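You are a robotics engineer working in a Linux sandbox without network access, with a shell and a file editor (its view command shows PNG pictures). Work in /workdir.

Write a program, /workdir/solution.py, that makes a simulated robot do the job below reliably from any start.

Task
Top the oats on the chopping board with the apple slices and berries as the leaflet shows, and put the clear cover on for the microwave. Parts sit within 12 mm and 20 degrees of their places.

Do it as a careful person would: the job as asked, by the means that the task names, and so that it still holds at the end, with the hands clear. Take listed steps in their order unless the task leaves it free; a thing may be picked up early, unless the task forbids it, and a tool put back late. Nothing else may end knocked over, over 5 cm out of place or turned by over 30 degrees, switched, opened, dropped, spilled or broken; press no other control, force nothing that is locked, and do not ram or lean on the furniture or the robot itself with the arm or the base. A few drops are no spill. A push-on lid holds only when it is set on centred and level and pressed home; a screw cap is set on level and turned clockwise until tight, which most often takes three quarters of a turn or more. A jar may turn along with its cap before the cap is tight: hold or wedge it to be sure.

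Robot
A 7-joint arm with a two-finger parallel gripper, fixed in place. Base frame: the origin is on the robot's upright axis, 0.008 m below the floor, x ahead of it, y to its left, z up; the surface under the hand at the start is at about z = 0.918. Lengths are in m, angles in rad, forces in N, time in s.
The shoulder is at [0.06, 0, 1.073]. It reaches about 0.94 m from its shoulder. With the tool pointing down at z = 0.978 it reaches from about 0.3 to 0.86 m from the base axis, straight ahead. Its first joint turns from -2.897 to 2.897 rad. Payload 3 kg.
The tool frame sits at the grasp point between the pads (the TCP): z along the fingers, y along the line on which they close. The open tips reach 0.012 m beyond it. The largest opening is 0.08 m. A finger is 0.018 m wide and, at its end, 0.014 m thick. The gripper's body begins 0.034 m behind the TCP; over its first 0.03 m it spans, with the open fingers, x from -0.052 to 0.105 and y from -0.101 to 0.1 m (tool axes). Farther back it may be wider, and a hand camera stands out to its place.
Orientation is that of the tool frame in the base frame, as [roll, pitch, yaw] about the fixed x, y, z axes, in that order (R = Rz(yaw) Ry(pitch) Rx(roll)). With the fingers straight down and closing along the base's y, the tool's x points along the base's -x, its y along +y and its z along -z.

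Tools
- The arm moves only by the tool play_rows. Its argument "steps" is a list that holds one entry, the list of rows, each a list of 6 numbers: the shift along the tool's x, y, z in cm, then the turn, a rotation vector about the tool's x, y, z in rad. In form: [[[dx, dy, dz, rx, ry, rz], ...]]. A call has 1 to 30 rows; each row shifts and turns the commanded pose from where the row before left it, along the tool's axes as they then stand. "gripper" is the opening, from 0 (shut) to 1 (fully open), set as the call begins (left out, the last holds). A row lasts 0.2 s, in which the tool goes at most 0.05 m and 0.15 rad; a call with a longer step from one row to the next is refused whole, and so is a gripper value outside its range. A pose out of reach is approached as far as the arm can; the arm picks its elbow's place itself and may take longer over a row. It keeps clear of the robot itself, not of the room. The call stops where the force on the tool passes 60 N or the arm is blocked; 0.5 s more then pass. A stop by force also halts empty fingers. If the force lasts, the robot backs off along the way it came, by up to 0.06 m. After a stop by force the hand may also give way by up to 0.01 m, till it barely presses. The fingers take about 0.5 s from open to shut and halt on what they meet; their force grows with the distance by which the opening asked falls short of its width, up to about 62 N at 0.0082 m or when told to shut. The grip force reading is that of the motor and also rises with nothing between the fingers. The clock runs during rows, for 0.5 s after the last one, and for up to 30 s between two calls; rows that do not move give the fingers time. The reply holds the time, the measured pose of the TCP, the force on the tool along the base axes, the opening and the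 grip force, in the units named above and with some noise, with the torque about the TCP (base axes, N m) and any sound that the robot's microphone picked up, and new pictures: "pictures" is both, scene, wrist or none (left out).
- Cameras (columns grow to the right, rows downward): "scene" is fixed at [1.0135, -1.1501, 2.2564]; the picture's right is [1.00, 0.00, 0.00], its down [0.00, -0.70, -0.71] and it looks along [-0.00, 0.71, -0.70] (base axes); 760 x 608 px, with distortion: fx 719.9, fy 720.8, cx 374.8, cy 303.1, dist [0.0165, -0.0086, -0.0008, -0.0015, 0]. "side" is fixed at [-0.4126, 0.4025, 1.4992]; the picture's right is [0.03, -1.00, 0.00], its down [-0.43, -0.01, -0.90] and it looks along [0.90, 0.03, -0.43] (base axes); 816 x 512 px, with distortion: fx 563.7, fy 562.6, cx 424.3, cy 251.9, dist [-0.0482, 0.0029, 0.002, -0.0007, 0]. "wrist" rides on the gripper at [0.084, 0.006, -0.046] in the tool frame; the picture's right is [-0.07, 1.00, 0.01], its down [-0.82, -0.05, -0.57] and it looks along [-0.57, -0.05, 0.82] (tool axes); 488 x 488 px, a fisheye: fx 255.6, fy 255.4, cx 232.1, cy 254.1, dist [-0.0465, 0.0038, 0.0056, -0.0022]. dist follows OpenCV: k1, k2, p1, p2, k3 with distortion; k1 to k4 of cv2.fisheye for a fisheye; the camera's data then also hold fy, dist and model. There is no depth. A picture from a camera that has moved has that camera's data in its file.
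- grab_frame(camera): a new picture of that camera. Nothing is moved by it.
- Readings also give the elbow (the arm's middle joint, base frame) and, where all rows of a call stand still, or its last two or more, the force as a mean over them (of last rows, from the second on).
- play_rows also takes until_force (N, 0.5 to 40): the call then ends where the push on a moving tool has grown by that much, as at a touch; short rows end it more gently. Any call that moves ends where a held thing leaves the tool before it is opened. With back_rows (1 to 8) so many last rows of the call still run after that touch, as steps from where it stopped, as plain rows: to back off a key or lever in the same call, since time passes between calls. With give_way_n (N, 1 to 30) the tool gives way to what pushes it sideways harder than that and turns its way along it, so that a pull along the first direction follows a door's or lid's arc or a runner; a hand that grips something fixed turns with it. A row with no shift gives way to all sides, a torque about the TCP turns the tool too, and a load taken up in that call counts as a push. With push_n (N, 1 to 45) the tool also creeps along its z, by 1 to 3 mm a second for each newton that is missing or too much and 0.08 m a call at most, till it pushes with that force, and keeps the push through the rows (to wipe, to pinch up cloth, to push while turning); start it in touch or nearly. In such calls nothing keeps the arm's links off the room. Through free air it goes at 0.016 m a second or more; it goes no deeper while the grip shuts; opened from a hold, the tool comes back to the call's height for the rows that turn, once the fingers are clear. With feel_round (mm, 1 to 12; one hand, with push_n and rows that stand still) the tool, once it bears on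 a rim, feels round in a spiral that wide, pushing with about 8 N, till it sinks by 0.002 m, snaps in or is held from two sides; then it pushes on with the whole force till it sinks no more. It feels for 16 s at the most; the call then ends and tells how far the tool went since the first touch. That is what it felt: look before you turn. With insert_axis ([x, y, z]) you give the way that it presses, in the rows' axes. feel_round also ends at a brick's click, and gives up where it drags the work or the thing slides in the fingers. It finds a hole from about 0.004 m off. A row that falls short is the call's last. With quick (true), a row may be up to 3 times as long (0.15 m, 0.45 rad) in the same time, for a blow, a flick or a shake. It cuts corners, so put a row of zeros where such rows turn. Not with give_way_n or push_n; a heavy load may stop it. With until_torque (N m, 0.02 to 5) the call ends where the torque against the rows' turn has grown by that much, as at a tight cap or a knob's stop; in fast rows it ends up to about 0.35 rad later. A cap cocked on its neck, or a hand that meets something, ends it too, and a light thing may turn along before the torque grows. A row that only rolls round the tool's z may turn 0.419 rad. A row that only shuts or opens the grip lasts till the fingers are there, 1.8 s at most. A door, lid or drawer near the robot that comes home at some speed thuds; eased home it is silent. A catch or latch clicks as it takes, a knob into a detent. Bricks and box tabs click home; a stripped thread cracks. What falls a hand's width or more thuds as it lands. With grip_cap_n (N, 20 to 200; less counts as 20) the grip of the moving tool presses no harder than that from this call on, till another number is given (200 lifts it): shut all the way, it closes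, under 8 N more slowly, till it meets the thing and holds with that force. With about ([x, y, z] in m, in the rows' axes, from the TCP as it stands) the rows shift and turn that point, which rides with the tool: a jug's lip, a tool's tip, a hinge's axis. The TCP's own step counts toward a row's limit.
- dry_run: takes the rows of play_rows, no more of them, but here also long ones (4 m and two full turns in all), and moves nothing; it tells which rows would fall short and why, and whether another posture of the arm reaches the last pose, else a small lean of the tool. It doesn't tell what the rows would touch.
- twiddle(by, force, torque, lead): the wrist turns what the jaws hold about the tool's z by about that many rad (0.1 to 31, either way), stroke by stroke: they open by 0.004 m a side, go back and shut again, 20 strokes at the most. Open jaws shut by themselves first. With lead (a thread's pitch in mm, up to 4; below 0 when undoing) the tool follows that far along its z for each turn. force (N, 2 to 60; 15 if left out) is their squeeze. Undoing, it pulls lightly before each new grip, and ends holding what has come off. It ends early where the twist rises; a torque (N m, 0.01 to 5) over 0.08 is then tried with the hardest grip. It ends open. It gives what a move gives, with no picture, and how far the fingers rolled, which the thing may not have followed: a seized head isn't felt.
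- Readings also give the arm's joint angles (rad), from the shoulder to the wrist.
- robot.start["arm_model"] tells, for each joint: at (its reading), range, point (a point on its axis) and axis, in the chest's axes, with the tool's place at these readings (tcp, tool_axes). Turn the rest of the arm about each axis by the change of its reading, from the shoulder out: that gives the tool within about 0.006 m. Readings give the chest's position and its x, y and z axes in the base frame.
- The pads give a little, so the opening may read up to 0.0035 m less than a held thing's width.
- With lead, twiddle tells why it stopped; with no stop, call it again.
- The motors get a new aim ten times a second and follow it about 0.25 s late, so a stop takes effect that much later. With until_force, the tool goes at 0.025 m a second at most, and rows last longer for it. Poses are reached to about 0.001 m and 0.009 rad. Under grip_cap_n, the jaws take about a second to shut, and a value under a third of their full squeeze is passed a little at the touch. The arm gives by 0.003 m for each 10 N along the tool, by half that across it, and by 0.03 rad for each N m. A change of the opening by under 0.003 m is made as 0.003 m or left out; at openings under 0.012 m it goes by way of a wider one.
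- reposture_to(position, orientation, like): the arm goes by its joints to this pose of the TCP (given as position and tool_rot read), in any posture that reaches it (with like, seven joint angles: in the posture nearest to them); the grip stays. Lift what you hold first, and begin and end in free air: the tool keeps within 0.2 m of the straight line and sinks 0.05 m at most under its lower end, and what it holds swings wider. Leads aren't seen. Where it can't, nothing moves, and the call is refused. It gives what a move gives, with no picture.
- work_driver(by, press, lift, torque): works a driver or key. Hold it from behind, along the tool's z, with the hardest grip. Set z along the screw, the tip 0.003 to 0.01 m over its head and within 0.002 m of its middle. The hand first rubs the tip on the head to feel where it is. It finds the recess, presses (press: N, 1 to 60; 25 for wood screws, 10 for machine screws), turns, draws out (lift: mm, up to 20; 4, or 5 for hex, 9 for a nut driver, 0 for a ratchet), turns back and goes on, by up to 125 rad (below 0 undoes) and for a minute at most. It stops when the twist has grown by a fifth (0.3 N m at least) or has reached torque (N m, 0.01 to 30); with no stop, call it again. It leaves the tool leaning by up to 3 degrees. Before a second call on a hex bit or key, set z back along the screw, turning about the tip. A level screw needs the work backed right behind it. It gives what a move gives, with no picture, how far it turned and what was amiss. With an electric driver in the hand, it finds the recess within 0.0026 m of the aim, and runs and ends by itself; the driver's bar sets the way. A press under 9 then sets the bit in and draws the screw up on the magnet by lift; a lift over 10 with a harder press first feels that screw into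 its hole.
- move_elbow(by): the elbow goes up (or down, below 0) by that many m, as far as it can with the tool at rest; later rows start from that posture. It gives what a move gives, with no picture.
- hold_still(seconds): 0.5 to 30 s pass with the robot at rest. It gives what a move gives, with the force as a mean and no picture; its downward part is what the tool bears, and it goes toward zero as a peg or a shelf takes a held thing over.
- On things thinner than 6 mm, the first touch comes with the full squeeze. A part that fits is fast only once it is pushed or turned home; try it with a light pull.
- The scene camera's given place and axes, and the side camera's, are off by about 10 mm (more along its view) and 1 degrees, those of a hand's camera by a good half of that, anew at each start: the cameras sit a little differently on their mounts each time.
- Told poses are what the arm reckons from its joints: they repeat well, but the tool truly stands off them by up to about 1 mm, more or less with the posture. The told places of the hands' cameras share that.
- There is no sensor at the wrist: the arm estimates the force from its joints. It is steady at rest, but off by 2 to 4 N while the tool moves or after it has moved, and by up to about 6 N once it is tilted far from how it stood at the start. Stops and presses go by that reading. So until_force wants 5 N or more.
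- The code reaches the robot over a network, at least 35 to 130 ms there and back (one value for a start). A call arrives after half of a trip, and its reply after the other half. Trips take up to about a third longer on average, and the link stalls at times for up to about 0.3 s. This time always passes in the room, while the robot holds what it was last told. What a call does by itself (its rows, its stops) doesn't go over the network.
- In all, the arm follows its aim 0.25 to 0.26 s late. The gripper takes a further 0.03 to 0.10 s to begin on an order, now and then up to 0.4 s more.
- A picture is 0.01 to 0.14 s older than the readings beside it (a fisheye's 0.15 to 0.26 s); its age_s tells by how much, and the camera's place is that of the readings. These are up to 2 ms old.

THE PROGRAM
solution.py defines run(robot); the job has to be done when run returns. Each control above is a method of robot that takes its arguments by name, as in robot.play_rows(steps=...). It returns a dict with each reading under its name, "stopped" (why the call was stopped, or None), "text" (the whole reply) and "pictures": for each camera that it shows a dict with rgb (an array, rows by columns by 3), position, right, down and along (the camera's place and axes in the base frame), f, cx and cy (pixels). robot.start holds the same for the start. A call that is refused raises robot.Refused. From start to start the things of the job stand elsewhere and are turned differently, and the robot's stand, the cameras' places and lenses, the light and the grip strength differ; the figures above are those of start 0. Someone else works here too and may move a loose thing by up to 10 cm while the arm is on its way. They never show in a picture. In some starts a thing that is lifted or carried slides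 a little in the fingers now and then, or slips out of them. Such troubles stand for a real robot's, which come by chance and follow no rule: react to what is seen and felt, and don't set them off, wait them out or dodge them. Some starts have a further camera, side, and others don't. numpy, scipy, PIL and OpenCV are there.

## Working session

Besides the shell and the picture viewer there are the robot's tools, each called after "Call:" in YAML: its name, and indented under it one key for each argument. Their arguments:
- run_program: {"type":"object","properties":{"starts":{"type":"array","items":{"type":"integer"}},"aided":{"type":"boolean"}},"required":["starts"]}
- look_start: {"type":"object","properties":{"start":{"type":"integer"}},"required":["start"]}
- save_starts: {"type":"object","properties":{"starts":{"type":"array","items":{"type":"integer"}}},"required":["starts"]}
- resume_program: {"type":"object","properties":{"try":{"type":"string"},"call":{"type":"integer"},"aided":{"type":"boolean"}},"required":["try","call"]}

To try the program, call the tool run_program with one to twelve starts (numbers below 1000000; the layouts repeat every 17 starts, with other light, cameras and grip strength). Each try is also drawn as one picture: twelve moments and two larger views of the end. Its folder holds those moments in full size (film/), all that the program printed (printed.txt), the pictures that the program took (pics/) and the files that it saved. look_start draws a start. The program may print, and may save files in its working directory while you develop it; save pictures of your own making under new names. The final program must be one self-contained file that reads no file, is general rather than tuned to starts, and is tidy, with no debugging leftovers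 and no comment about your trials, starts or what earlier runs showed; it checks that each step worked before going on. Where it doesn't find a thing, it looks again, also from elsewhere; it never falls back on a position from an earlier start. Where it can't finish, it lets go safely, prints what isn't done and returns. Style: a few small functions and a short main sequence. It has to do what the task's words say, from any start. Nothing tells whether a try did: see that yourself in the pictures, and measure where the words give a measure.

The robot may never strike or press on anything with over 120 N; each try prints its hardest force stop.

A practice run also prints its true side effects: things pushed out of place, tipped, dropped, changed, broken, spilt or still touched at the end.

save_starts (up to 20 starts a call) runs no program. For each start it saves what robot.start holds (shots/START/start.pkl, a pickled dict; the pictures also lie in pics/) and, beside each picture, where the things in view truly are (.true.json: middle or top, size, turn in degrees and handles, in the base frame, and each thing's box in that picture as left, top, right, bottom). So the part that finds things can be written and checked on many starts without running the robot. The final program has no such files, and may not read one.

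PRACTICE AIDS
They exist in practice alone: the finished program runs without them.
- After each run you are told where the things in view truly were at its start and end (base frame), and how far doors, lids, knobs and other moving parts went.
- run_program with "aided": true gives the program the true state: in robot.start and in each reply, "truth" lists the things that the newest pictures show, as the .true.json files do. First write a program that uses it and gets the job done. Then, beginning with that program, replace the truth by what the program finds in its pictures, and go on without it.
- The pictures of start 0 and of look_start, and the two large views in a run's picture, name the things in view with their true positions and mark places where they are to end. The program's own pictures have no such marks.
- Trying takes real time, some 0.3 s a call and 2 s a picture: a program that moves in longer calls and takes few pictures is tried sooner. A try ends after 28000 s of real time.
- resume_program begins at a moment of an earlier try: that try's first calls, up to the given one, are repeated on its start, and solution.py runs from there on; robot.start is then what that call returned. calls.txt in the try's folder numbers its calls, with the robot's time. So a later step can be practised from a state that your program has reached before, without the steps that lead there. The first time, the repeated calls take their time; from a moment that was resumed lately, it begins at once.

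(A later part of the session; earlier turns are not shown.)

```bash
cd /workdir; cat src/d_things.py src/e_room.py
```

```text
# ---------------------------------------------------------------- things

BOWL_RADIUS, BOWL_HEIGHT = 0.0745, 0.067
BOWL_PROFILE = [-0.067, -0.05, -0.025, 0.0], [0.04, 0.058, 0.07, 0.075]  # heights and radii
OATS_RADIUS, OATS_DEPTH = 0.068, 0.014
# The brown specks in the oats (mm), with the bowl turned as the leaflet draws it.
SPECKS = [(-4.5, -5), (-32.5, 14), (-14, -28), (13, -2), (34, 33.5), (0, -47), (41, 26), (-15, 37),
          (38.5, -24), (-42.5, 14), (-9.5, -26.5), (-28, -28.5), (15, -21), (4, 34), (-29, 5), (-9, -17),
          (-48, -39.5), (25, 41), (-11, 29), (3, -13), (50.5, 2), (19, 26), (6, -53), (17, -7)]
COVER_RADIUS, COVER_HEIGHT = 0.081, 0.066
COVER_SEAT = COVER_HEIGHT - 0.009  # the knob's top over the bowl's rim
COVER_PROFILE = [-0.054, -0.05, -0.038, -0.029, -0.021], [0.082, 0.075, 0.073, 0.06, 0.03]


@dataclass(eq=False)
class Kind:
    """How a thing looks: outlines, each with the tint by which its inside stands out (None: any)."""
    name: str
    outlines: list
    height: float  # of the thing's own origin over what it stands on
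    radius: float
    ball: bool = False
    skin: tuple = (0, 0, 0)  # the way that a slice's skin faces, in its own axes


def polygon(corners, z, count=40):
    corners = np.array([*corners, corners[0]]) / 1000
    way = np.r_[0, np.cumsum(span(np.diff(corners, axis=0)))]
    stops = (np.arange(count) + 0.5) * way[-1] / count
    return np.c_[np.interp(stops, way, corners[:, 0]), np.interp(stops, way, corners[:, 1]), [z] * count]


def fleshy(colours):
    return colours @ [-2, 5.5, -0.5]


def red(colours):
    return colours @ [1.6, -2.3, 0.7]


def russet(colours):
    return colours @ [3, -2.2, -0.8]


def green(colours):
    return colours @ [-2, 3.3, -1]


def dark(colours):
    return colours @ [0, -2, 0]


def oaten(colours):
    return colours @ [4, -4, 3.5]


def inky(colours):
    """High for dark blue; not for glare."""
    return colours @ [-8.5, -5.5, 13] - 5 * np.maximum(colours[..., 2] - 4.7, 0)


ANY_COLOUR = 8 * np.eye(3) - 2.1
CUT_FACE = [(22.8 * np.cos(a), 13.5 * np.sin(a) - 4.5) for a in np.linspace(0, np.pi, 15)]
CUT_FACE += [(-20.5, -9), (-6, -9), (0, -7), (6, -9), (20.5, -9)]
EDGE_FACE = [(21, 8), (-21, 8), (-21, -8), (21, -8)]
ARCH = np.array([(x, y, 0.0135 * np.sqrt(1 - (x / 0.0228) ** 2) - 0.0045) for x, y, _ in polygon(EDGE_FACE, 0)])
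SLICE = Kind("apple slice", [(polygon(CUT_FACE, 0.008), fleshy)], 0.008, 0.023, skin=(0, 1, 0))
SKIN_DOWN = Kind("apple slice", [(polygon(EDGE_FACE, 0.009), fleshy)], 0.009, 0.023, skin=(0, 0, -1))
SKIN_UP = Kind("apple slice", [(ARCH, russet)], 0.009, 0.023, skin=(0, 0, 1))
SLICES = SLICE, SKIN_DOWN, SKIN_UP
RASPBERRY = Kind("raspberry", [(circle(0.0102), red)], 0.0105, 0.0105, ball=True)
BLACKBERRY = Kind("blackberry", [(circle(0.0107), inky)], 0.011, 0.011, ball=True)
COVER = Kind("cover", [(circle(0.014), green),
                       (circle(0.0038), dark)], COVER_HEIGHT, COVER_RADIUS)
BOWL = Kind("bowl", [(circle(OATS_RADIUS, -OATS_DEPTH, 48), oaten),
                     (circle(BOWL_RADIUS, 0, 48), None)], BOWL_HEIGHT, BOWL_RADIUS)


@dataclass(eq=False)
class Thing:
    kind: Kind
    place: np.ndarray  # a fruit's middle, the middle of the bowl's rim, the top of the cover's knob
    yaw: float = 0.0
    lean: np.ndarray = field(default_factory=lambda: np.zeros(2))
    quality: float = 0.0

    @property
    def axes(self):
        return turn([*self.lean, 0]) @ turn(self.yaw * UP)

    @property
    def hull(self):
        """Points round the thing's body."""
        kind = self.kind
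        if kind is BOWL:
            points = np.concatenate([circle(radius, z) for z, radius in zip(*BOWL_PROFILE)])
        else:
            points = np.r_[circle(kind.radius, -kind.height, 24), circle(kind.radius / 2, -kind.height, 12)]
        return self.place + points @ self.axes.T

    def room(self, points):
        """The points' distance from the thing, in units of the distance one would like to keep."""
        x, y, z = np.moveaxis((points - self.place) @ self.axes, -1, 0)
        radius = np.hypot(x, y)
        if self.kind.ball:
            return (np.hypot(radius, np.maximum(z, 0)) - self.kind.radius) / 0.005
        if self.kind is BOWL:
            outside = np.maximum(radius - np.interp(z + 0.02, *BOWL_PROFILE), z) / 0.012
            return np.maximum(outside, np.minimum((OATS_RADIUS - radius) / 0.006, (z + OATS_DEPTH) / 0.002))
        if self.kind is COVER:
            return np.minimum(np.maximum(radius - np.interp(z - 0.006, *COVER_PROFILE), z + 0.02), np.maximum(radius - 0.02, z)) / 0.012
        beside = np.maximum(abs(x) - 0.023, abs(y) - 0.009)
        if self.kind is SLICE:
            beside = np.maximum(beside, 0.016 * (np.hypot(x / 0.0228, (y + 0.0045) / 0.0135) - 1))
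        return np.maximum(beside, z - self.kind.height) / 0.003


def facing(sight):
    """Axes whose z lie along these unit vectors."""
    x = np.cross([0.0, 1.0, 0.0], sight)
    x /= np.linalg.norm(x, axis=1, keepdims=True)
    return np.stack([x, np.cross(sight, x), sight], -1)


def outline_contrast(views, kind, poses, margin, stride=1):
    """How well the pictures show this kind's outlines at rows of (x, y, z, lean x, lean y, yaw)."""
    own_axes = turn(poses[:, 3:] * [1, 1, 0]) @ turn(poses[:, 3:] * UP)
    lowest = 0.45 if len(views) > 1 else 0.0  # the sine of the flattest sight that counts
    total = 0
    for outline, tint in kind.outlines:
        outward = np.cross(np.roll(outline, -1, 0) - np.roll(outline, 1, 0), UP)
        outward *= margin / span(outward)[:, None]
        pairs = np.r_[(outline - outward)[::stride], (outline + outward)[::stride]]
        steps, weights = np.zeros((2, len(poses), len(pairs) // 2))
        for view in views:
            sight = view.place - poses[:, :3]
            sight /= np.linalg.norm(sight, axis=1, keepdims=True)
            steep = sight[:, 2] > lowest + 0.03
            if steep.any():
                axes = facing(sight[steep]) if kind.ball else own_axes[steep]
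                seen = view.colours(poses[steep, None, :3] + pairs @ axes.swapaxes(1, 2))
                inner, outer = np.split(seen, 2, axis=1)
                step = tint(inner) - tint(outer) if tint else np.linalg.norm((inner - outer) @ ANY_COLOUR, axis=-1)
                weight = np.isfinite(step) * (sight[steep, 2:] - lowest) ** 2
                steps[steep] += weight * np.tanh(np.nan_to_num(step))
                weights[steep] += weight
        steps /= np.where(weights > 0, np.hypot(weights, 0.03), np.nan)
        share_seen = np.minimum((weights > 0).mean(1) / 0.7, 1)
        total += share_seen * np.nan_to_num(np.nanmean(steps, 1) - 0.5 * np.nanstd(steps, 1))
    return total / len(kind.outlines)


def fit(views, thing, margins=(0.004, 0.002, 0.001), free=True):
    """Fit a thing to the pictures; unless free, its height and lean stay as they are."""
    kind = thing.kind
    size = span(kind.outlines[0][0]).max()
    leans = 0 if kind.ball else free / size
    spread = np.array([1, 1, free, leans, leans, (kind in SLICES) / size * 2])
    pose = np.r_[thing.place, thing.lean, thing.yaw]
    for margin in margins:
        pose, _ = maximise(lambda poses: outline_contrast(views, kind, poses, margin), pose, spread * margin, 8, 100)
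    return Thing(kind, pose[:3], pose[5], pose[3:5], outline_contrast(views, kind, pose[None], 0.0025)[0])


def search(views, kind, spots, cell, count):
    """The likeliest things of a kind that stand on these spots, best first."""
    yaws = np.arange({SLICE: 12, SKIN_UP: 6}.get(kind, 1)) * np.pi / 6
    places = spots + kind.height * UP
    poses = np.concatenate([np.c_[places, np.tile([0, 0, yaw], (len(spots), 1))] for yaw in yaws])
    scores = np.concatenate([outline_contrast(views, kind, part, cell * (1 if kind in SLICES else 0.8), 3)
                             for part in np.array_split(poses, len(poses) // 4000 + 1)])
    guesses = [(SLICE, 0), (SLICE, np.pi), (SKIN_DOWN, 0)] if kind is SLICE else [(kind, 0)]
    found = []
    for _ in range(count):
        pose = poses[scores.argmax()]
        scores[span(poses - pose) < max(kind.radius, 0.016)] = -9
        things = [fit(views, Thing(face, pose[:3], pose[5] + flip), (cell / 2,), free=False)
                  for face, flip in guesses]
        if kind is SLICE and 0.3 < max(map(quality, things)) < 0.8:
            leaning = [fit(views, thing) for thing in things[:2]]
            things += [replace(thing, quality=thing.quality - 0.1) for thing in leaning]
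        found.append(max(things, key=quality))
    if kind is SLICE:
        found += search(views, SKIN_UP, spots, cell, 1)
    return sorted(found, key=quality, reverse=True)


def bowl_turn(views, bowl):
    """How the bowl is turned, told by the specks; where they are not clear, its yaw so far."""
    yaws = np.radians(np.arange(360))
    specks = np.c_[np.array(SPECKS) / 1000, [-OATS_DEPTH] * len(SPECKS)]
    probes = (specks[:, None] + np.r_[[0 * UP], circle(0.003, 0, 6)]).reshape(-1, 3)
    probes = bowl.place + probes @ (turn([*bowl.lean, 0]) @ turn(yaws[:, None] * UP)).swapaxes(1, 2)
    blue = np.array([view.colours(probes)[..., 2].reshape(len(yaws), len(specks), 7) for view in views])
    darkness = np.tanh((np.sort(blue[..., 1:])[..., 1] - blue[..., 0]) / 0.1)
    scores = np.nan_to_num(np.nanmean(darkness, 0)).clip(0).mean(1)
    best = yaws[scores.argmax()]
    return best if scores.max() > 1.5 * scores[abs(wrap(yaws - best)) > 0.15].max() else bowl.yaw


def quality(thing):
    return thing.quality


def apart(thing, others):
    """Whether the thing's middle is outside all of the others."""
    return all(span(thing.place - other.place) > 0.014 and other.room(thing.place) > 1 for other in others)


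# ---------------------------------------------------------------- counter

def commonest(values, width):
    values = np.sort(values)
    counts = np.searchsorted(values, values + width) - np.searchsorted(values, values - width)
    return np.median(values[abs(values - values[counts.argmax()]) < width])


def find_leaflet(points):
    """From points over the counter: the way its reader faces, its foot's middle, half width and slope."""
    def on_plane(ahead, slope):
        feet = points @ (direction(ahead) - slope * UP)
        return points[abs(feet - commonest(feet, 0.004)) < 0.004]

    def misses(plane):
        return sheet @ (direction(plane[0]) - plane[1] * UP) - plane[2]

    planes = itertools.product(np.arange(-np.pi, np.pi, 0.02), np.arange(0.3, 0.8, 0.03))
    guess = max(planes, key=lambda plane: len(on_plane(*plane)))
    sheet = on_plane(*guess)
    ahead, slope, foot = least_squares(misses, [*guess, 0]).x
    left = direction(ahead + np.pi / 2)
    printed = sheet @ left
    ends = np.percentile(printed[abs(printed - np.median(printed)) < 0.35], [1, 99]) + [-0.035, 0.065]
    return ahead, foot * direction(ahead) + ends.mean() * left, max(np.ptp(ends) / 2, 0.205), slope


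def agreement(views, grid):
    """How well the pictures agree that the surface lies at these points."""
    grey = [view.colours(grid).mean(-1) for view in views]
    detail = [g - blur(g, 1.6) for g in grey]
    detail = np.array([d / np.sqrt(blur(d * d, 2) + 1e-4) for d in detail])
    count = np.isfinite(detail).sum(0)
    pairs = np.nansum(detail, 0) ** 2 - np.nansum(detail ** 2, 0)
    return blur(pairs / (count * (count - 1) + 4), 2)


class Counter:
    """What stands still: the counter's top, the board, the leaflet and other kitchen things."""

    HALF, CELL = np.array([0.56, 0.36]), 0.002

    def __init__(self, views):
        points = calibrate(views)
        self.z = commonest(points[:, 2], 0.002)
        board, _ = fit_board(views, spot_board(views, self.z)[0], (0.005, 0.002))
        self.board, self.board_yaw, self.board_half = board[:3], board[3], board[4:]
        points = points - self.z * UP
        raised = points[(abs(points[:, 2] - 0.16) < 0.13) & (span(points - self.board) < 0.6)]
        self.ahead, self.leaflet_foot, self.leaflet_half, self.leaflet_slope = find_leaflet(raised)
        self.cells = self.grid(*self.HALF, self.CELL) - BOARD_THICKNESS * UP
        self.bare, self.heights = self.sweep(views)
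        self.clutter = self.heights

    def grid(self, half_x, half_y, cell):
        return level_grid(self.board, self.board_yaw, half_x, half_y, cell)

    def from_board(self, points):
        return ((points - self.board) @ turn(self.board_yaw * UP))[..., :2]

    def inset(self, points):
        """How far inside the board's edge these points are."""
        return (self.board_half - abs(self.from_board(points))).min(-1)

    def support(self, points):
        return self.z + BOARD_THICKNESS * (self.inset(points) > -0.005)

    def off_leaflet(self, points):
        """The points' distance from the leaflet's stand."""
        x, y, z = np.moveaxis((points - self.leaflet_foot - self.z * UP) @ turn(self.ahead * UP), -1, 0)
        before = (z * self.leaflet_slope - x) / np.hypot(1, self.leaflet_slope)
        return np.max([before, x - 0.25, abs(y) - self.leaflet_half, z - 0.29], 0)

    def read(self, chart, points):
        index = np.rint((self.from_board(points) + self.HALF) / self.CELL).astype(int)
        return chart[index[..., 1].clip(0, chart.shape[0] - 1), index[..., 0].clip(0, chart.shape[1] - 1)]

    def sweep(self, views):
        """Maps of where the counter is bare, and of the heights of what stands off the board."""
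        rises = np.arange(0, 0.09, 0.004)
        scores = np.array([agreement(views, self.cells + rise * UP) for rise in rises])
        bare = blur(scores[0], 1.5)
        solid = (scores.max(0) > 0.25) & (bare < 0.25) & (self.inset(self.cells) < -0.03)
        return bare, ndimage.grey_closing(ndimage.grey_opening(rises[scores.argmax(0)] * solid, 3), 7)

    def chart(self, known):
        """Keep as clutter the heights that belong neither to the leaflet nor to a known thing."""
        strange = [span(self.cells - thing.place) > thing.kind.radius + 0.012 for thing in known]
        strange.append(self.off_leaflet(self.cells) > 0)
        self.clutter = ndimage.grey_dilation(self.heights * np.all(strange, 0), 5)

    def spots(self, margin, cell):
        """Where something may stand, on the board and round it."""
        spots = self.grid(*self.board_half + margin, cell).reshape(-1, 3)
        spots[:, 2] = self.support(spots)
        return spots[(self.off_leaflet(spots) > -0.01) & (self.read(self.bare, spots) < 0.4)]

    def leeway(self, points):
        """The level distance from the leaflet and the clutter."""
        free = (self.clutter < 0.01) & (self.off_leaflet(self.cells) > 0)
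        return self.read(ndimage.distance_transform_edt(free), points) * self.CELL

    def rooms(self, points):
        """As Thing.room, for the counter's top, the board, the leaflet and the clutter."""
        height, clutter = points[..., 2] - self.z, self.read(self.clutter, points)
        return [height / 0.002,
                np.maximum(-self.inset(points) / 0.004, (height - BOARD_THICKNESS) / 0.002),
                (self.off_leaflet(points) + 0.001) / (0.007 + 0.07 * abs(height)),
                np.where(clutter > 0.02, (height - clutter) / 0.025, 1)]
```

```bash
cd /workdir; cat src/f_arm.py src/g_kitchen.py
```

```text
# ---------------------------------------------------------------- arm

class Mishap(Exception):
    """Something is not as expected, and it is time for a new look."""


@dataclass
class Pose:
    place: np.ndarray
    axes: np.ndarray

    def moved(self, shift):
        return Pose(self.place + shift, self.axes)

    def at_height(self, z):
        return self.moved((z - self.place[2]) * UP)

    def near(self, other, distance, angle):
        twist = Rotation.from_matrix(self.axes.T @ other.axes).magnitude()
        return np.linalg.norm(self.place - other.place) < distance and twist < angle

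    @property
    def heading(self):
        return np.arctan2(self.axes[1, 0] + self.axes[0, 1], self.axes[0, 0] - self.axes[1, 1])

    @property
    def lifted(self):
        return self.moved(0.02 * UP)

    @property
    def hover(self):
        return self.lifted.moved(-0.065 * self.axes[:, 2])

    @property
    def eased(self):
        """For a tool that leans far, an upright pose close by, in which the wrist turns freely."""
        if span(self.axes[:, 2]) < 0.35:
            return self
        out = (self.place - SHOULDER) * [1, 1, 0]
        return Pose(self.place - out * max(0, 1 - 0.72 / span(out)), tool_axes(self.heading))


def tool_axes(heading, pitch=0.0, roll=0.0):
    """Fingers down with the camera toward heading; pitch raises the camera's side."""
    return Rotation.from_euler("ZYX", [heading, -pitch, np.pi + roll]).as_matrix()


def wrist_turn(pose):
    """The tool's heading, counted from the way to the shoulder within the last joint's range."""
    return wrap(pose.heading - bearing(SHOULDER - pose.place), -0.75 * np.pi)


def strain(pose):
    """0 for an easy pose, growing toward the ends of the arm's reach and its wrist's bend and turn."""
    flange = pose.place - FLANGE * pose.axes[:, 2] - SHOULDER
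    x, y, along = flange @ pose.axes
    across = np.hypot(x, y) - WRIST_OFFSET
    reach = np.hypot(along, across)
    cosine = (reach ** 2 + FOREARM ** 2 - UPPER_ARM ** 2) / (2 * reach * FOREARM)
    bend = np.arccos(min(cosine, 1)) - np.arctan2(across, along)
    twist = abs(wrist_turn(pose) - np.pi / 4)
    excess = np.maximum([(reach - 0.67) / 0.046, (bend + 0.1) / 0.37, (twist - 2.4) / 0.35], 0)
    return np.inf if excess.max() > 1 else 0.3 * (excess ** 2).sum()


def path(stops, step=0.045, turn_step=0.13):
    """Poses along straight lines through the stops; the wrist turns the way its joint allows."""
    def numbers(pose):
        heading = wrist_turn(pose) + bearing(pose.place - SHOULDER) + np.pi
        lean = Rotation.from_matrix(pose.axes @ tool_axes(heading).T).as_rotvec()
        return np.r_[pose.place, lean, heading]

    poses = stops[:1]
    for start, end in itertools.pairwise(map(numbers, stops)):
        shift, tilt, twist = map(np.linalg.norm, np.split(end - start, [3, 6]))
        count = int(max(shift / step, (tilt + twist) / turn_step)) + 1
        between = np.linspace(start, end, count + 1)[1:]
        poses += [Pose(x[:3], turn(x[3:6]) @ tool_axes(x[6])) for x in between]
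    return poses


def rows_along(poses):
    return [np.r_[100 * (b.place - a.place) @ a.axes, Rotation.from_matrix(a.axes.T @ b.axes).as_rotvec()].tolist()
            for a, b in zip(poses, poses[1:])]


def block(*ranges):
    return np.array(list(itertools.product(*(np.linspace(*r) for r in ranges)))) / 1000


FINGER = np.r_[block((-9, 9, 5), (0, 14, 4), (2, 12, 2)), block((-9, 9, 2), (0, 26, 3), (-28, -10, 3))]
BODY = np.r_[block((-22, 22, 4), (-101, 101, 15), (-34, -34, 1)), block((-32, 32, 2), (-103, 103, 13), (-95, -50, 3)),
             block((-53, -53, 1), (-27, 27, 5), (-88, -54, 5)), block((-53, -32, 4), (-27, 27, 5), (-45, -45, 1)),
             circle(0.055, -0.14, 12), circle(0.065, -0.2, 12), circle(0.065, -0.28, 12)]
CAMERA = np.r_[block((-55, 12, 6), (-22, 22, 4), (8, 8, 1)), block((30, 30, 1), (-22, 22, 4), (-30, -8, 2))]  # from its lens
UNDERARM = block((-35, 145, 7), (-90, 90, 7), (-75, -75, 1))  # from the wrist, x toward the shoulder


def with_arm(pose, points):
    """Where these points of the tool are in the room, and those under the wrist and the forearm."""
    flange = pose.place - FLANGE * pose.axes[:, 2]
    wrist = flange + WRIST_OFFSET * pose.axes @ direction(bearing((SHOULDER - flange) @ pose.axes))
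    underarm = wrist + UNDERARM @ turn(bearing(SHOULDER - wrist) * UP).T
    return np.r_[pose.place + points @ pose.axes.T, underarm]


class Arm:
    def __init__(self, robot):
        self.robot, self.state = robot, robot.start
        self.lens = (robot.start["pictures"]["wrist"]["position"] - self.pose.place) @ self.pose.axes

    @property
    def pose(self):
        return Pose(np.array(self.state["position"]), Rotation.from_euler("xyz", self.state["tool_rot"]).as_matrix())

    @property
    def opening(self):
        return self.state["grip_width"]

    @property
    def holds(self):
        return self.state["grasp_force"] > 0.35 and self.opening > 0.001

    def hand(self, opening):
        """Points on the hand, in the tool's axes."""
        finger = FINGER + [0, opening / 2, 0]
        return np.r_[finger, finger * [1, -1, 1], BODY, CAMERA + self.lens]

    def play(self, rows=([0.0] * 6,), **options):
        try:
            self.state = self.robot.play_rows(steps=[list(rows)], **options)
        except self.robot.Refused as refusal:
            raise Mishap(refusal) from None

    def go(self, *stops, **options):
        """Move through the stops; False if the arm was stopped or fell far short of one."""
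        for stop in stops:
            for _ in range(0 if self.pose.near(stop, 0.001, 0.01) else 5):
                rows = rows_along(path([self.pose, stop]))
                self.play(rows[:30], **options)
                why = self.state["stopped"]
                if why and not ("left the tool" in why and self.holds):
                    return False
                if len(rows) <= 30 and not why:
                    break
            if not self.pose.near(stop, 0.03, 0.15):
                return False
        return True

    def unwind(self):
        """In free air, take the arm out of a twisted posture."""
        if max(abs(self.state["joint angles"][joint]) for joint in (2, 4)) > 1.2:
            like = [bearing(self.pose.place - SHOULDER), *self.robot.start["joint angles"][1:6], 0.0]
            with contextlib.suppress(self.robot.Refused):
                self.state = self.robot.reposture_to(
                    position=self.state["position"], orientation=self.state["tool_rot"], like=like)

    def reaches(self, *stops):
        rows = rows_along(path([self.pose, *stops], 0.4, 1.2))
        try:
            return "would fall short" not in self.robot.dry_run(steps=[rows])["text"]
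        except self.robot.Refused:
            return False

    def grip(self, opening, force=200):
        self.play(gripper=float(np.clip(opening / 0.08, 0, 1)), grip_cap_n=force)

    def pinch(self, width):
        """Take a soft berry: shut a little further at each try, till it is just felt.

        Only the jaws' shortest stroke, of 0.003 m, ends softly; a shorter one asked is made as that.
        """
        if self.opening > width + 0.0095:
            self.grip(width + 0.006)
        for _ in range(7):
            self.grip(self.opening - 0.0024)
            self.grip(self.opening - 0.0024)
            if self.state["grasp_force"] > 0.7 or self.opening < width - 0.004:
                break
            self.grip(self.opening + 0.005)

    def look(self, hand_end=0.016):
        self.play(pictures="wrist")
        return View(self.state["pictures"]["wrist"], self.pose.place, self.pose.axes, hand_end)

    def with_lens_at(self, place, heading, pitch):
        axes = tool_axes(heading, pitch)
        return Pose(place - axes @ self.lens, axes)


# ---------------------------------------------------------------- looking and getting about

STOCK = {RASPBERRY: 1, SLICE: 3, BLACKBERRY: 3}
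CLEARLY_SEEN = {SLICE: 0.68, SKIN_DOWN: 0.76, SKIN_UP: 0.7, RASPBERRY: 0.62, BLACKBERRY: 0.7,
                BOWL: 0.42, COVER: 0.65}


def outward(place):
    return bearing(place - SHOULDER) - 0.1


def tightness(room):
    return np.where(room < 0.2, np.inf, np.maximum(1 - room, 0) ** 2)


def withdraw(arm):
    arm.go(arm.pose.at_height(max(NOMINAL_COUNTER + 0.28, arm.pose.place[2])))


def find_board(arm):
    withdraw(arm)
    views = []
    for azimuths, enough in (((0.1, 0.6, 1.1), 0.45), ((1.5, 0.85, 0.35, -0.4), 0.3), ((-0.9, -1.4), 0.15)):
        for index, azimuth in enumerate(azimuths):
            lens = SHOULDER + RNG.uniform(0.39, 0.45) * direction(azimuth) + 0.25 * UP
            arm.go(arm.with_lens_at(lens, azimuth + np.pi, (0.1, 0.3)[index % 2]))
            arm.unwind()
            views.append(arm.look())
        board, contrast = spot_board(views)
        if contrast > enough:
            return board, views
    raise Mishap("the chopping board was not found")


def survey_views(arm, board):
    """Pictures from along the board's near side, back along its far side and over its middle."""
    back = wrap(board[3] + np.pi / 2, bearing(board) - np.pi / 2)
    back -= np.pi * (back > bearing(board) + np.pi / 2)
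    stations = [(right, -0.15, back + np.pi, pitch) for right, pitch in ((-0.26, 0.5), (-0.085, 0), (0.085, 0.5), (0.26, 0))]
    stations += [(right, 0.12, None, 0.6) for right in (0.28, 0.14, 0, -0.14, -0.28)]
    stations += [(-0.1, 0, back - np.pi / 2, 0.2), (0.2, 0, back + np.pi, 0.1)]
    views = []
    for right, far, heading, pitch in stations:
        right += RNG.uniform(-0.02, 0.02)
        lens = board[:3] + right * direction(back - np.pi / 2) + far * direction(back) + 0.236 * UP
        arm.go(arm.with_lens_at(lens, outward(lens) if heading is None else heading, pitch))
        views.append(arm.look())
    return views


@dataclass
class Memory:
    """What is kept from one survey to the next."""
    undone: list
    false_leads: list = field(default_factory=list)  # places where a thing only seemed to be
    bad_poses: list = field(default_factory=list)  # of the tool, where it was stopped short

    def doubt(self, thing):
        return 0.15 * sum(span(thing.place - place) < 0.015 for place in self.false_leads)

    def misgiving(self, pose):
        failures = sum(span(pose.place - bad.place) < 0.05 and pose.axes[:, 0] @ bad.axes[:, 0] > 0.95
                       for bad in self.bad_poses)
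        return failures if failures < 2 else np.inf


class Kitchen:
    """What a survey shows of the work place, and the looks and moves that rest on it."""

    def __init__(self, arm, memory):
        self.arm, self.memory = arm, memory
        self.held, self.load = None, np.zeros((0, 3))  # the load is the held thing's hull in the tool's axes
        board, self.views = find_board(arm)
        self.views += survey_views(arm, board)
        self.counter = Counter(self.views)
        self.cover = self.find_cover()
        self.bowl = self.find_bowl()
        self.fruit, self.carried = [], []
        self.counter.chart(self.things)

    @property
    def things(self):
        return [thing for thing in (self.bowl, self.cover, *self.fruit) if thing and thing is not self.held]

    @property
    def covered(self):
        """Whether the cover stands so high that it must lie on the bowl."""
        return self.cover.place[2] - COVER_HEIGHT > self.counter.board[2] + 0.03

    def in_bowl(self, thing):
        offset = thing.place - self.bowl.place
        return thing.kind not in (BOWL, COVER) and span(offset) < BOWL_RADIUS and offset[2] > -0.03

    def beside_bowl(self, thing):
        return thing in self.fruit and not self.in_bowl(thing)

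    def crowding(self, poses, points, but=()):
        """For each pose, the cost of coming so near to things with the arm and these points of the tool."""
        points = np.array([with_arm(pose, points) for pose in poses])
        rooms = self.counter.rooms(points) + [thing.room(points) for thing in self.things if thing not in but]
        return tightness(np.min(rooms, axis=2)).sum(0)

    def in_free_air(self, poses):
        points = np.r_[self.arm.hand(self.arm.opening), self.load]
        return self.crowding([pose.moved(-0.01 * UP) for pose in poses], points) == 0

    def route(self, start, goal):
        """The stops of the lowest way to the goal that passes over everything."""
        for z in self.counter.z + np.arange(0.11, 0.36, 0.02):
            over_start, over_goal = (pose.at_height(max(z, pose.place[2])) for pose in (start, goal))
            stops = [over_start, over_start.eased, over_goal.eased, over_goal]
            if self.in_free_air(path(stops, 0.02)).all():
                break
        return [*stops, goal]

    def travel(self, goal):
        if not self.arm.go(*self.route(self.arm.pose, goal)):
            self.memory.bad_poses.append(goal)
            raise Mishap(self.arm.state["stopped"] or "the arm fell short")

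    def look_round(self, thing):
        """Three pictures from over a thing."""
        views = []
        for shift in circle(0.055, 0.165, 3) @ turn(RNG.uniform(0, 2.1) * UP):
            lens = thing.place + shift
            poses, costs = [], []
            for back, rise, heading, pitch in itertools.product((0, 0.05, 0.1), (0, 0.04, 0.08), range(12), (0.3, 0)):
                place = lens - back * direction(outward(lens)) + rise * UP
                poses.append(self.arm.with_lens_at(place, heading * np.pi / 6, pitch))
                twist = abs(wrist_turn(poses[-1]) - wrist_turn(self.arm.pose))
                costs.append(strain(poses[-1]) + 10 * (back + rise) + 0.1 * twist - 0.3 * pitch)
            self.travel(next((poses[i] for i in np.argsort(costs) if self.in_free_air([poses[i]])), self.arm.pose))
            views.append(self.arm.look())
        return views

    def past_bowl(self, views):
        return [view.without(self.bowl.hull) for view in views]

    def measure(self, views, thing):
        """Fit a thing closely; one that is nearly level on its support is taken to be just that."""
        kind, oats = thing.kind, self.bowl.place[2] - OATS_DEPTH
        z = (oats if self.in_bowl(thing) else self.counter.support(thing.place)) + kind.height
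        if not kind.ball:
            thing = fit(views, thing, (0.01, 0.005, 0.003, 0.0015) if kind is BOWL else (0.004, 0.002, 0.001))
            if span(thing.lean) > (0.07 if kind is BOWL else 0.2):
                return thing
            if abs(thing.place[2] - z) > 0.006:
                z = thing.place[2]
        return fit(views, Thing(kind, np.r_[thing.place[:2], z], thing.yaw), (0.002, 0.0015), free=False)

    def likeliest(self, leads):
        for lead in leads:
            lead.quality += 0.5 * min(self.counter.inset(lead.place), 0) - self.memory.doubt(lead)
        return sorted(leads, key=quality, reverse=True)

    def find_cover(self):
        raised = [self.counter.spots(0.12, 0.005) + rise * UP for rise in (0.02, 0.04, 0.06)]
        spots = np.concatenate([self.counter.spots(0.16, 0.005), *raised])
        return self.likeliest(search(self.views, COVER, spots, 0.005, 4))[0]

    def find_bowl(self):
        place = np.r_[self.cover.place[:2], self.counter.board[2] + BOWL_HEIGHT]
        if not self.covered:
            spots = self.counter.spots(0.14, 0.012)
            place = self.likeliest(search(self.views, BOWL, spots, 0.012, 3))[0].place
        return Thing(BOWL, place, self.counter.ahead - np.pi / 2)

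    def find_fruit(self, views, spots, wanted, allowance):
        """Up to the wanted number of each kind of fruit on these spots."""
        found = []
        for kind, count in wanted.items():
            for lead in self.likeliest(search(views, kind, spots, 0.005, count + 4)) if count else []:
                if count and lead.quality > CLEARLY_SEEN[lead.kind] - allowance and apart(lead, found):
                    found.append(lead)
                    count -= 1
        return found

    def take_stock(self):
        """Find the fruit in the bowl, then the rest of it."""
        self.inspect_bowl()
        spots = self.counter.spots(0.2, 0.005)
        spots = spots[(span(spots - self.bowl.place) > 0.06) & (span(spots - self.cover.place) > COVER_RADIUS)]
        names = [fruit.kind.name for fruit in self.fruit]
        missing = {kind: count - names.count(kind.name) for kind, count in STOCK.items()}
        self.fruit += self.find_fruit(self.past_bowl(self.views), spots, missing, 0.3)
        self.counter.chart(self.things)

    def inspect(self, thing):
        """Measure a thing from close by; returns the pictures."""
        views = self.look_round(thing)
        kind = SLICE if thing.kind in SLICES else thing.kind
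        radius, cell = {BOWL: (0.12, 0.008), COVER: (0.12, 0.004)}.get(kind, (0.025, 0.004))
        spots = thing.place - kind.height * UP + disc(radius, cell)
        clear = self.past_bowl(views) if self.beside_bowl(thing) else views
        leads = search(clear, kind, spots, cell, 1 + kind.ball)
        seen = self.measure(clear, min(leads, key=lambda lead: 5 * span(lead.place - thing.place) - lead.quality))
        if seen.quality < CLEARLY_SEEN[seen.kind]:
            self.memory.false_leads.append(thing.place)
            raise Mishap(f"the {kind.name} is not where it was seen")
        far_off = span(seen.place - thing.place) > 0.03
        vars(thing).update(vars(seen), yaw=seen.yaw if kind is SLICE else thing.yaw)
        return self.inspect(thing) if far_off else views

    def fruit_in_bowl(self, views):
        spots = self.bowl.place + (disc(0.06, 0.004) - OATS_DEPTH * UP) @ self.bowl.axes.T
        return [self.measure(views, lead) for lead in self.find_fruit(views, spots, STOCK, 0.1)]

    def inspect_bowl(self):
        """Measure the bowl and the fruit in it."""
        self.fruit = [fruit for fruit in self.fruit if not self.in_bowl(fruit)]
        views = self.inspect(self.bowl)
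        self.bowl.yaw = bowl_turn(views, self.bowl)
        self.fruit += self.fruit_in_bowl(views)

    def glance(self, thing):
        """Whether one picture from here shows the thing still in its place."""
        if thing is self.bowl:
            return self.glance_at_bowl()
        views = [self.arm.look()]
        if self.beside_bowl(thing):
            views = self.past_bowl(views)
        seen = fit(views, thing, (0.002, 0.0015), free=False)
        return seen.quality > 0.2 and span(seen.place - thing.place) < 0.005

    def glance_at_bowl(self, unclear=0.0):
        """As glance, by the edge of the oats; a match elsewhere has to be better than unclear."""
        view, bowl, shifts = self.arm.look(hand_end=-0.03), self.bowl, disc(0.11, 0.002)
        rings = [circle(OATS_RADIUS + margin, -OATS_DEPTH, 64) @ bowl.axes.T for margin in (-0.002, 0.002)]
        inner, outer = (view.colours(bowl.place + shifts[:, None] + ring) for ring in rings)
        scores = np.nan_to_num(np.tanh(oaten(inner - outer) / 2)).mean(1)
        return scores[span(shifts) < 0.012].max() > 0.7 * scores.max() or scores.max() < unclear
```

```bash
cd /workdir; cat src/h_handle.py src/i_job.py
```

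```text
# ---------------------------------------------------------------- handling

ALL_ROUND = np.arange(24) * np.pi / 12
# Heading, width and cost: across a slice, or by its ends, square or askew.
SLICE_GRIPS = [(half + heading, width, cost) for half in (0, np.pi) for heading, width, cost in
               ((0, 0.018, 0), (np.pi / 2, 0.046, 0), (1.25, 0.044, 0.4), (1.89, 0.044, 0.4),
                (1.0, 0.041, 1.5), (2.14, 0.041, 1.5))]


@dataclass
class Grasp:
    pose: Pose
    width: float  # of the thing between the pads
    slack: float  # how much wider the jaws come in
    cost: float

    @property
    def opening(self):
        return self.width + self.slack


@dataclass
class Goal:
    place: np.ndarray
    axes: np.ndarray
    cost: float = 0.0


def fruit_grasps(fruit):
    """Grasps in which the fruit's widest spot lies on the pads, more or less deep and aside."""
    kind = fruit.kind
    grips = [(heading, 2 * kind.radius, 0) for heading in ALL_ROUND] if kind.ball else SLICE_GRIPS
    depths = (0.004, 0.0065, 0.008) if kind.ball else (0.004, 0.007, 0.01)
    for (heading, width, awkward), pitch in itertools.product(grips, np.arange(-3, 7) * 0.15):
        axes = fruit.axes @ tool_axes(heading, pitch)
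        spot = fruit.place + fruit.axes @ (0.003 * (kind is SLICE) * UP - 0.004 * (width > 0.03) * np.array(kind.skin))
        for depth, aside, slack in itertools.product(depths, (0, -0.0035, 0.0035, -0.006, 0.006), (0.013, 0.006)):
            cost = awkward + 0.4 * abs(pitch) + 60 * (depth - 0.004) + 0.3 * (slack < 0.01)
            cost += (1 + 3 * awkward) * (aside / 0.0075) ** 2
            yield Grasp(Pose(spot - axes @ [aside, 0, depth], axes), width, slack, cost)


def ways_to_take(thing):
    if thing.kind is COVER:
        for heading in ALL_ROUND:
            yield Grasp(Pose(thing.place - 0.005 * UP, thing.axes @ tool_axes(heading)), 0.028, 0.02, 0)
    elif thing.kind is BOWL:
        for angle, side in itertools.product(ALL_ROUND, (1, -1)):
            rim = thing.axes @ (0.0735 * direction(angle) + 0.002 * UP)
            pose = Pose(thing.place + rim, thing.axes @ tool_axes(angle + side * np.pi / 2, 0, 0.2 * side))
            yield Grasp(pose, 0.004, 0.018, 0)
    else:
        yield from fruit_grasps(thing)


def pose_costs(kitchen, poses, opening, but):
    """What it costs to go down to each of these poses; the things in but do not count."""
    costs = np.array([strain(pose) + strain(pose.hover) / 2 for pose in poses])
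    costs += [kitchen.memory.misgiving(pose) for pose in poses]
    for share in (0, 0.4, 0.7):
        possible = np.flatnonzero(np.isfinite(costs))
        if len(possible):
            on_the_way = [poses[i].moved(share * (poses[i].hover.place - poses[i].place)) for i in possible]
            costs[possible] += kitchen.crowding(on_the_way, kitchen.arm.hand(opening), but)
    return costs


def ranked_grasps(kitchen, thing, but=()):
    grasps = list(ways_to_take(thing))
    for opening in {grasp.opening for grasp in grasps}:
        alike = [grasp for grasp in grasps if grasp.opening == opening]
        for grasp, cost in zip(alike, pose_costs(kitchen, [grasp.pose for grasp in alike], opening, [thing, *but])):
            grasp.cost += cost + 0.01 * abs(wrist_turn(grasp.pose) - np.pi / 4)
    return sorted((grasp for grasp in grasps if np.isfinite(grasp.cost)), key=lambda grasp: grasp.cost)


def ranked_releases(kitchen, thing, grasp, goals):
    """(cost, tool pose) of the best few ways to set down the grasped thing at one of the goals."""
    in_tool = (thing.place - grasp.pose.place) @ grasp.pose.axes
    holds = [(thing.axes.T @ grasp.pose.axes, 0)]
    if thing.kind.ball and span(grasp.pose.axes[:, 2]) > 0.1:
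        holds.append((tool_axes(0), 1))
    options = [(goal.cost + cost, Pose(goal.place - goal.axes @ axes @ in_tool, goal.axes @ axes))
               for axes, cost in holds for goal in goals]
    costs = pose_costs(kitchen, [pose for _, pose in options], grasp.width + 0.003, [thing])
    costs += [cost + 0.01 * abs(wrist_turn(pose) - wrist_turn(grasp.pose)) for cost, pose in options]
    return [(costs[i], options[i][1]) for i in np.argsort(costs)[:3] if np.isfinite(costs[i])]


def plan(kitchen, thing, grasps, goals):
    """The best of the ranked grasps, with its release, that is within the arm's reach; or None."""
    options, tried = [], []
    for grasp in grasps:
        if len(options) > 8 and grasp.cost + min(goal.cost for goal in goals) > min(option[0] for option in options):
            break
        in_tool = np.round([UP, thing.place - grasp.pose.place] @ grasp.pose.axes, 4).tolist()
        if not thing.kind.ball or tried.count(in_tool) < 2:
            tried.append(in_tool)
            options += [(grasp.cost + cost, grasp, pose) for cost, pose in ranked_releases(kitchen, thing, grasp, goals)]
    for _, grasp, release in sorted(options, key=lambda option: option[0])[:20]:
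        down, on = ([pose.hover.eased, pose.hover, pose] for pose in (grasp.pose, release))
        if kitchen.arm.reaches(*down, *down[1::-1], *on):
            return grasp, release
    return None


def descend(arm, pose, force=7):
    """Go down to a pose gently; returns how far above it the hand was stopped."""
    arm.go(pose.lifted, pose, until_force=force)
    return np.linalg.norm(arm.pose.place - pose.place)


def back_off(kitchen, opening):
    arm = kitchen.arm
    arm.grip(opening)
    kitchen.held, kitchen.load = None, np.zeros((0, 3))
    arm.go(arm.pose.lifted, arm.pose.hover)


def let_go(kitchen, grasp):
    """Open and back off. A slice can cling to a pad: feel for it, and rock it off on its support."""
    arm, pose, kind = kitchen.arm, kitchen.arm.pose, kitchen.held.kind
    opening = grasp.width + (0.003 if kind.ball else 0.007)
    for angle in (0.24, -0.24, 0.3, -0.3) if kind in SLICES else ():
        arm.grip(opening)
        arm.go(pose.lifted, pose.lifted.moved(-0.02 * pose.axes[:, 2]))
        arm.grip(0, 20)
        if not arm.holds:
            break
        descend(arm, pose)
        arm.grip(opening)
        arm.go(Pose(pose.place, pose.axes @ turn([0, angle, 0])), pose, until_force=7)
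    back_off(kitchen, opening)


def take(kitchen, thing, grasp):
    arm, opening = kitchen.arm, grasp.opening
    arm.grip(opening)
    kitchen.travel(grasp.pose.hover)
    if not kitchen.glance(thing):
        raise Mishap(f"the {thing.kind.name} is no longer where it was")
    if descend(arm, grasp.pose) < 0.003:
        if thing.kind.ball:
            arm.pinch(grasp.width)
        else:
            arm.grip(0, 60 if thing.kind is BOWL else 20)
    if not arm.holds or abs(arm.opening - grasp.width) > 0.006:
        back_off(kitchen, opening)
        kitchen.memory.bad_poses.append(grasp.pose)
        raise Mishap(f"the {thing.kind.name} was not gripped")
    kitchen.held, kitchen.load = thing, (thing.hull - arm.pose.place) @ arm.pose.axes


def set_down(kitchen, thing, grasp, release, goals):
    """Bring the held thing to its place; where that fails, measure the bowl again and replan."""
    arm, bowl, confirmed = kitchen.arm, kitchen.bowl, False
    for _ in range(3):
        kitchen.travel(release.hover)
        sure = confirmed or span(release.place - bowl.place) > BOWL_RADIUS
        if sure or kitchen.glance_at_bowl():
            if descend(arm, release) > 0.008 and arm.holds:
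                kitchen.memory.bad_poses.append(release)
            elif sure or thing.kind is COVER or kitchen.glance_at_bowl(unclear=0.3):
                return
            arm.go(arm.pose.lifted, release.hover)
        before = bowl.place
        kitchen.inspect_bowl()
        confirmed = span(bowl.place - before) < 0.003
        _, release = (ranked_releases(kitchen, thing, grasp, goals()) or [(0, grasp.pose)])[0]
    raise Mishap(f"the {thing.kind.name} could not be set down")


def carry(kitchen, thing, goals):
    """Move a thing to one of the goals(); False if the hand has no way to do that."""
    planned = plan(kitchen, thing, ranked_grasps(kitchen, thing), goals())
    if not planned:
        return False
    (grasp, release), arm = planned, kitchen.arm
    kitchen.carried.append(thing)
    try:
        take(kitchen, thing, grasp)
        if not arm.go(grasp.pose.lifted, grasp.pose.hover):
            raise Mishap(f"the {thing.kind.name} was not lifted")
        set_down(kitchen, thing, grasp, release, goals)
    except Mishap:
        if kitchen.held and (arm.holds or thing.kind.ball):  # a berry may be held unfelt
            arm.go(*kitchen.route(arm.pose, grasp.pose.hover))
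            descend(arm, grasp.pose if arm.holds else grasp.pose.lifted)
        raise
    finally:
        if kitchen.held:
            thing.place = arm.pose.place + arm.pose.axes @ grasp.pose.axes.T @ (thing.place - grasp.pose.place)
            let_go(kitchen, grasp)
    return True


def free_goals(kitchen, thing, least_cost=0.0):
    """Roomy places on the board, for a slice to be laid flat or a thing to be out of the way."""
    counter, kind = kitchen.counter, thing.kind
    spots = counter.grid(*counter.board_half - max(0.035, 0.8 * kind.radius), 0.01).reshape(-1, 3)
    others = [other for other in kitchen.things if other is not thing and not kitchen.in_bowl(other)]
    gaps = np.array([counter.leeway(spots)] + [span(spots - other.place) - other.kind.radius for other in others])
    costs = 3 * tightness((gaps - kind.radius + 0.01) / 0.09).sum(0) + span(spots - thing.place)
    costs += least_cost - costs.min()
    rolls = {-1.5: 0, 1.5: 0, -1.15: 0.3, 1.15: 0.3, 0: 2} if kind in (SKIN_DOWN, SKIN_UP) else {0: 0}
    goals = []
    for _ in range(6):
        best = costs.argmin()
        for yaw, roll in itertools.product(ALL_ROUND[::3], rolls):
            place = spots[best] + (kind.height + (0.003 if roll else 0.001)) * UP
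            goals.append(Goal(place, turn(yaw * UP) @ turn([roll, 0, 0]), costs[best] + rolls[roll]))
        costs[span(spots - spots[best]) < 0.05] = np.inf
    return goals


def set_aside(kitchen, thing):
    return carry(kitchen, thing, lambda: free_goals(kitchen, thing))


def bowl_spots(kitchen):
    """Its own place and others for the bowl, with their costs. Its foot is never pushed against the board."""
    counter, bowl = kitchen.counter, kitchen.bowl
    spots = bowl.place + np.r_[[0 * UP], disc(0.13, 0.015)]
    spots[1:, 2] = counter.support(spots[1:]) + BOWL_HEIGHT
    inset = counter.inset(spots)
    if counter.inset(bowl.place - BOWL_HEIGHT * bowl.axes[:, 2]) > -0.015:
        firmness = inset - 0.025
    else:
        halfway = counter.inset((spots + bowl.place) / 2)
        firmness = np.where((inset >= min(inset[0], -0.1)) & (halfway < -0.05), -0.055 - inset, -1)
    costs = 1.2 + 1.5 * any(map(kitchen.in_bowl, kitchen.fruit)) + 15 * span(spots - bowl.place)
    costs += np.where(firmness > 0.005, 30 * np.maximum(0.02 - firmness, 0), np.inf)
    costs[0] = 9 * (span(bowl.lean) > 0 or firmness[0] < -0.005)
    costs += 40 * np.maximum(0.1 - counter.leeway(spots), 0) + 60 * np.maximum(span(spots - SHOULDER) - 0.73, 0)
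    return spots[np.isfinite(costs)], costs[np.isfinite(costs)]


def bowl_goal(kitchen, urgent=None):
    """A better place for the bowl, if it does not stand well or keeps the hand from some fruit."""
    bowl, (spots, costs) = kitchen.bowl, bowl_spots(kitchen)
    ways = np.linspace(np.broadcast_to(bowl.place, spots.shape), spots, 8)
    for thing in (thing for thing in kitchen.things if thing is not bowl and not kitchen.in_bowl(thing)):
        nearest = span(ways - thing.place).min(0)
        costs[nearest < min(0.07 + thing.kind.radius, nearest[0])] = np.inf
        if thing.kind is not COVER:
            grasps = ranked_grasps(kitchen, thing, [bowl, *kitchen.fruit])
            grasps = grasps[::len(grasps) // 150 + 1]
            costs += [min(grasp_cost_beside(kitchen.arm, grasps, Thing(BOWL, spot)), 20 if thing is urgent else 4)
                      for spot in spots]
    return Goal(spots[costs.argmin()], turn(bowl.yaw * UP)) if costs.argmin() else None


def grasp_cost_beside(arm, grasps, bowl):
    least = np.inf
    for grasp in itertools.takewhile(lambda grasp: grasp.cost < least, grasps):
        room = bowl.room(with_arm(grasp.pose, arm.hand(grasp.opening))).min()
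        least = min(least, grasp.cost + 1.5 * tightness(room))
    return least


def slide_bowl(kitchen, goal):
    """Slide the bowl by its rim; if it hangs over the board's edge, its leading side is raised."""
    arm, bowl = kitchen.arm, kitchen.bowl
    way = (goal.place - bowl.place) * [1, 1, 0]
    climbs = kitchen.counter.inset(bowl.place) < 0 < kitchen.counter.inset(goal.place)
    grasps = [grasp for grasp in ranked_grasps(kitchen, bowl)
              if not climbs or (grasp.pose.place - bowl.place) @ way > 0.06 * span(way)]
    planned = plan(kitchen, bowl, grasps, [goal])
    if not planned:
        return False
    grasp, release = planned
    take(kitchen, bowl, grasp)
    start, rise = (release.moved(-way), 0.016) if climbs else (grasp.pose, 0.002)
    arm.go(start.moved(rise * UP), release.moved(rise * UP), until_force=20)
    arm.go(arm.pose.at_height(release.place[2]), until_force=20)
    back_off(kitchen, grasp.opening)
    kitchen.inspect_bowl()
    return True


def clear_way(kitchen, thing):
    """Move the neighbour that keeps the hand from a thing."""
    kitchen.memory.bad_poses.clear()
    near = [other for other in kitchen.things if other is not thing and span(other.place - thing.place) < 0.13 + other.kind.radius]
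    gains = [min([grasp.cost for grasp in ranked_grasps(kitchen, thing, [other])] + [9 + span(other.place - thing.place) - other.kind.radius])
             for other in near]
    for other in (near[i] for i in np.argsort(gains)):
        if other is kitchen.bowl:
            goal = bowl_goal(kitchen, thing)
            if goal and slide_bowl(kitchen, goal):
                return
        elif kitchen.in_bowl(other) == kitchen.in_bowl(thing):
            kitchen.inspect(other)
            if set_aside(kitchen, other):
                return
    raise Mishap(f"the hand cannot get at the {thing.kind.name}")


# ---------------------------------------------------------------- the job

# The leaflet's steps: kind, distance from the bowl's middle, and angle in its drawing from above.
# Slices lie along their radius, with the skin to the anticlockwise side.
LEAFLET = [(SLICE, 0.039, 90), (SLICE, 0.039, 210), (SLICE, 0.039, 330), (RASPBERRY, 0.0, 82),
           (BLACKBERRY, 0.044, 150), (BLACKBERRY, 0.044, 270), (BLACKBERRY, 0.044, 30)]
MOST_SURVEYS, MOST_MOVES = 12, 20


def pattern(bowl):
    """The fruit as the leaflet shows it, in the order of its steps."""
    models = []
    for kind, radius, degrees in LEAFLET:
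        angle = np.radians(degrees)
        offset = bowl.axes @ (radius * direction(angle) + (kind.height - OATS_DEPTH) * UP)
        models.append(Thing(kind, bowl.place + offset, bowl.yaw + angle, bowl.lean))
    return models


def sits_as(fruit, model, share=0.65):
    """Whether the fruit lies like the model, within this share of what the task allows."""
    off = np.linalg.norm(fruit.place - model.place) / 0.012
    turned = Rotation.from_matrix(fruit.axes.T @ model.axes).magnitude() / np.radians(20)
    return fruit.kind is model.kind and off < share and (fruit.kind.ball or turned < share)


def in_place(fruit, bowl, **tolerance):
    return any(sits_as(fruit, model, **tolerance) for model in pattern(bowl))


def topping_goals(model):
    """A fruit's place, or as second best a little off it; slices leave the fingers room in the middle."""
    if model.kind is SLICE:
        return [Goal(model.place + model.axes @ [0.002, 0, drop], model.axes, 150 * drop) for drop in (0.001, 0.004)]
    shifts = [0.001 * UP, *circle(0.0035, 0.001, 6) @ model.axes.T, 0.012 * UP, 0.015 * UP]
    return [Goal(model.place + shift, turn((model.yaw + yaw) * UP), 100 * span(shift) + 150 * shift[2])
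            for yaw, shift in itertools.product(ALL_ROUND, shifts)]


def next_fruit(kitchen, kind):
    """Of the fruit of this kind that is not in place, the one to take next."""
    def reluctance(fruit):
        awkward = min([grasp.cost for grasp in ranked_grasps(kitchen, fruit)] + [3])
        return awkward - fruit.quality - 5 * kitchen.in_bowl(fruit)

    spare = [fruit for fruit in kitchen.fruit
             if fruit.kind.name == kind.name and not in_place(fruit, kitchen.bowl)]
    if not spare:
        raise Mishap(f"no {kind.name} was found")
    return min(spare, key=reluctance)


def regrip_goals(kitchen, fruit, model):
    """Places to take the fruit from anew; a slice should then be free for a grip across it."""
    goals = free_goals(kitchen, fruit, 1.2 + 2 * kitchen.carried.count(fruit))
    if model.kind is SLICE:
        flat = [Thing(SLICE, goal.place, bearing(goal.axes @ fruit.kind.skin) - np.pi / 2) for goal in goals]
        poses = [Pose(each.place + 0.007 * UP, each.axes @ tool_axes(heading))
                 for each in (model, *flat) for heading in (0, np.pi)]
        at_model, *at_goals = np.minimum(pose_costs(kitchen, poses, 0.028, [fruit]), 2).reshape(-1, 2)
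        for goal, costs in zip(goals, at_goals):
            goal.cost += (costs + at_model).min()
    return goals


def serve(kitchen, step):
    """Bring this step's fruit to its place, or to where it can be gripped better."""
    def goals():
        model = pattern(kitchen.bowl)[step]
        return regrip_goals(kitchen, fruit, model) + (topping_goals(model) if fruit.kind is model.kind else [])

    fruit = next_fruit(kitchen, LEAFLET[step][0])
    if not kitchen.in_bowl(fruit):
        kitchen.inspect(fruit)
    if not carry(kitchen, fruit, goals):
        clear_way(kitchen, fruit)
    kitchen.inspect_bowl()


def uncover(kitchen):
    """Take off a cover that has come to lie on the bowl."""
    if span(kitchen.cover.place - kitchen.bowl.place) < 0.12:
        kitchen.inspect(kitchen.cover)
        set_aside(kitchen, kitchen.cover)


def settle_bowl(kitchen):
    for _ in range(2):
        goal = bowl_goal(kitchen)
        if not (goal and slide_bowl(kitchen, goal)):
            break


def top_oats(kitchen):
    for _ in range(MOST_MOVES):
        steps = [step for step, model in enumerate(pattern(kitchen.bowl))
                 if not any(sits_as(fruit, model) for fruit in kitchen.fruit)]
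        kitchen.memory.undone = [LEAFLET[step][0] for step in steps] + [COVER]
        if not steps:
            return
        serve(kitchen, steps[0])
    raise Mishap("the fruit does not stay in place")


def put_cover_on(kitchen):
    """The cover is let go just over its seat, since pressing it on would jolt the bowl."""
    def goals():
        place = bowl.place + (COVER_SEAT + 0.003) * bowl.axes[:, 2]
        return [Goal(place, bowl.axes @ turn(yaw * UP)) for yaw in ALL_ROUND[::2]]

    bowl, cover = kitchen.bowl, kitchen.cover
    for _ in range(3):
        kitchen.inspect(cover)
        if carry(kitchen, cover, goals):
            break
        clear_way(kitchen, cover)


def check_dish(kitchen):
    bowl, cover = kitchen.bowl, kitchen.cover
    views = kitchen.inspect(cover)
    miss = cover.place - bowl.place - COVER_SEAT * bowl.axes[:, 2]
    if span(miss) > 0.0055 or abs(miss[2]) > 0.003:
        raise Mishap("the cover does not sit on the bowl")
    if not all(in_place(fruit, bowl, share=0.9) for fruit in kitchen.fruit_in_bowl(views)):
        raise Mishap("some fruit has shifted under the cover")
    kitchen.memory.undone = []


def run(robot):
    arm, memory = Arm(robot), Memory(undone=[kind for kind, _, _ in LEAFLET] + [COVER])
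    for _ in range(MOST_SURVEYS):
        try:
            kitchen = Kitchen(arm, memory)
            uncover(kitchen)
            kitchen.take_stock()
            settle_bowl(kitchen)
            top_oats(kitchen)
            put_cover_on(kitchen)
            check_dish(kitchen)
            break
        except Mishap as mishap:
            print(f"Looking again: {mishap}.")
    withdraw(arm)
    undone = ", ".join(kind.name for kind in memory.undone)
    print(f"Not in place: {undone}." if undone else "The oats are topped and covered.")
```

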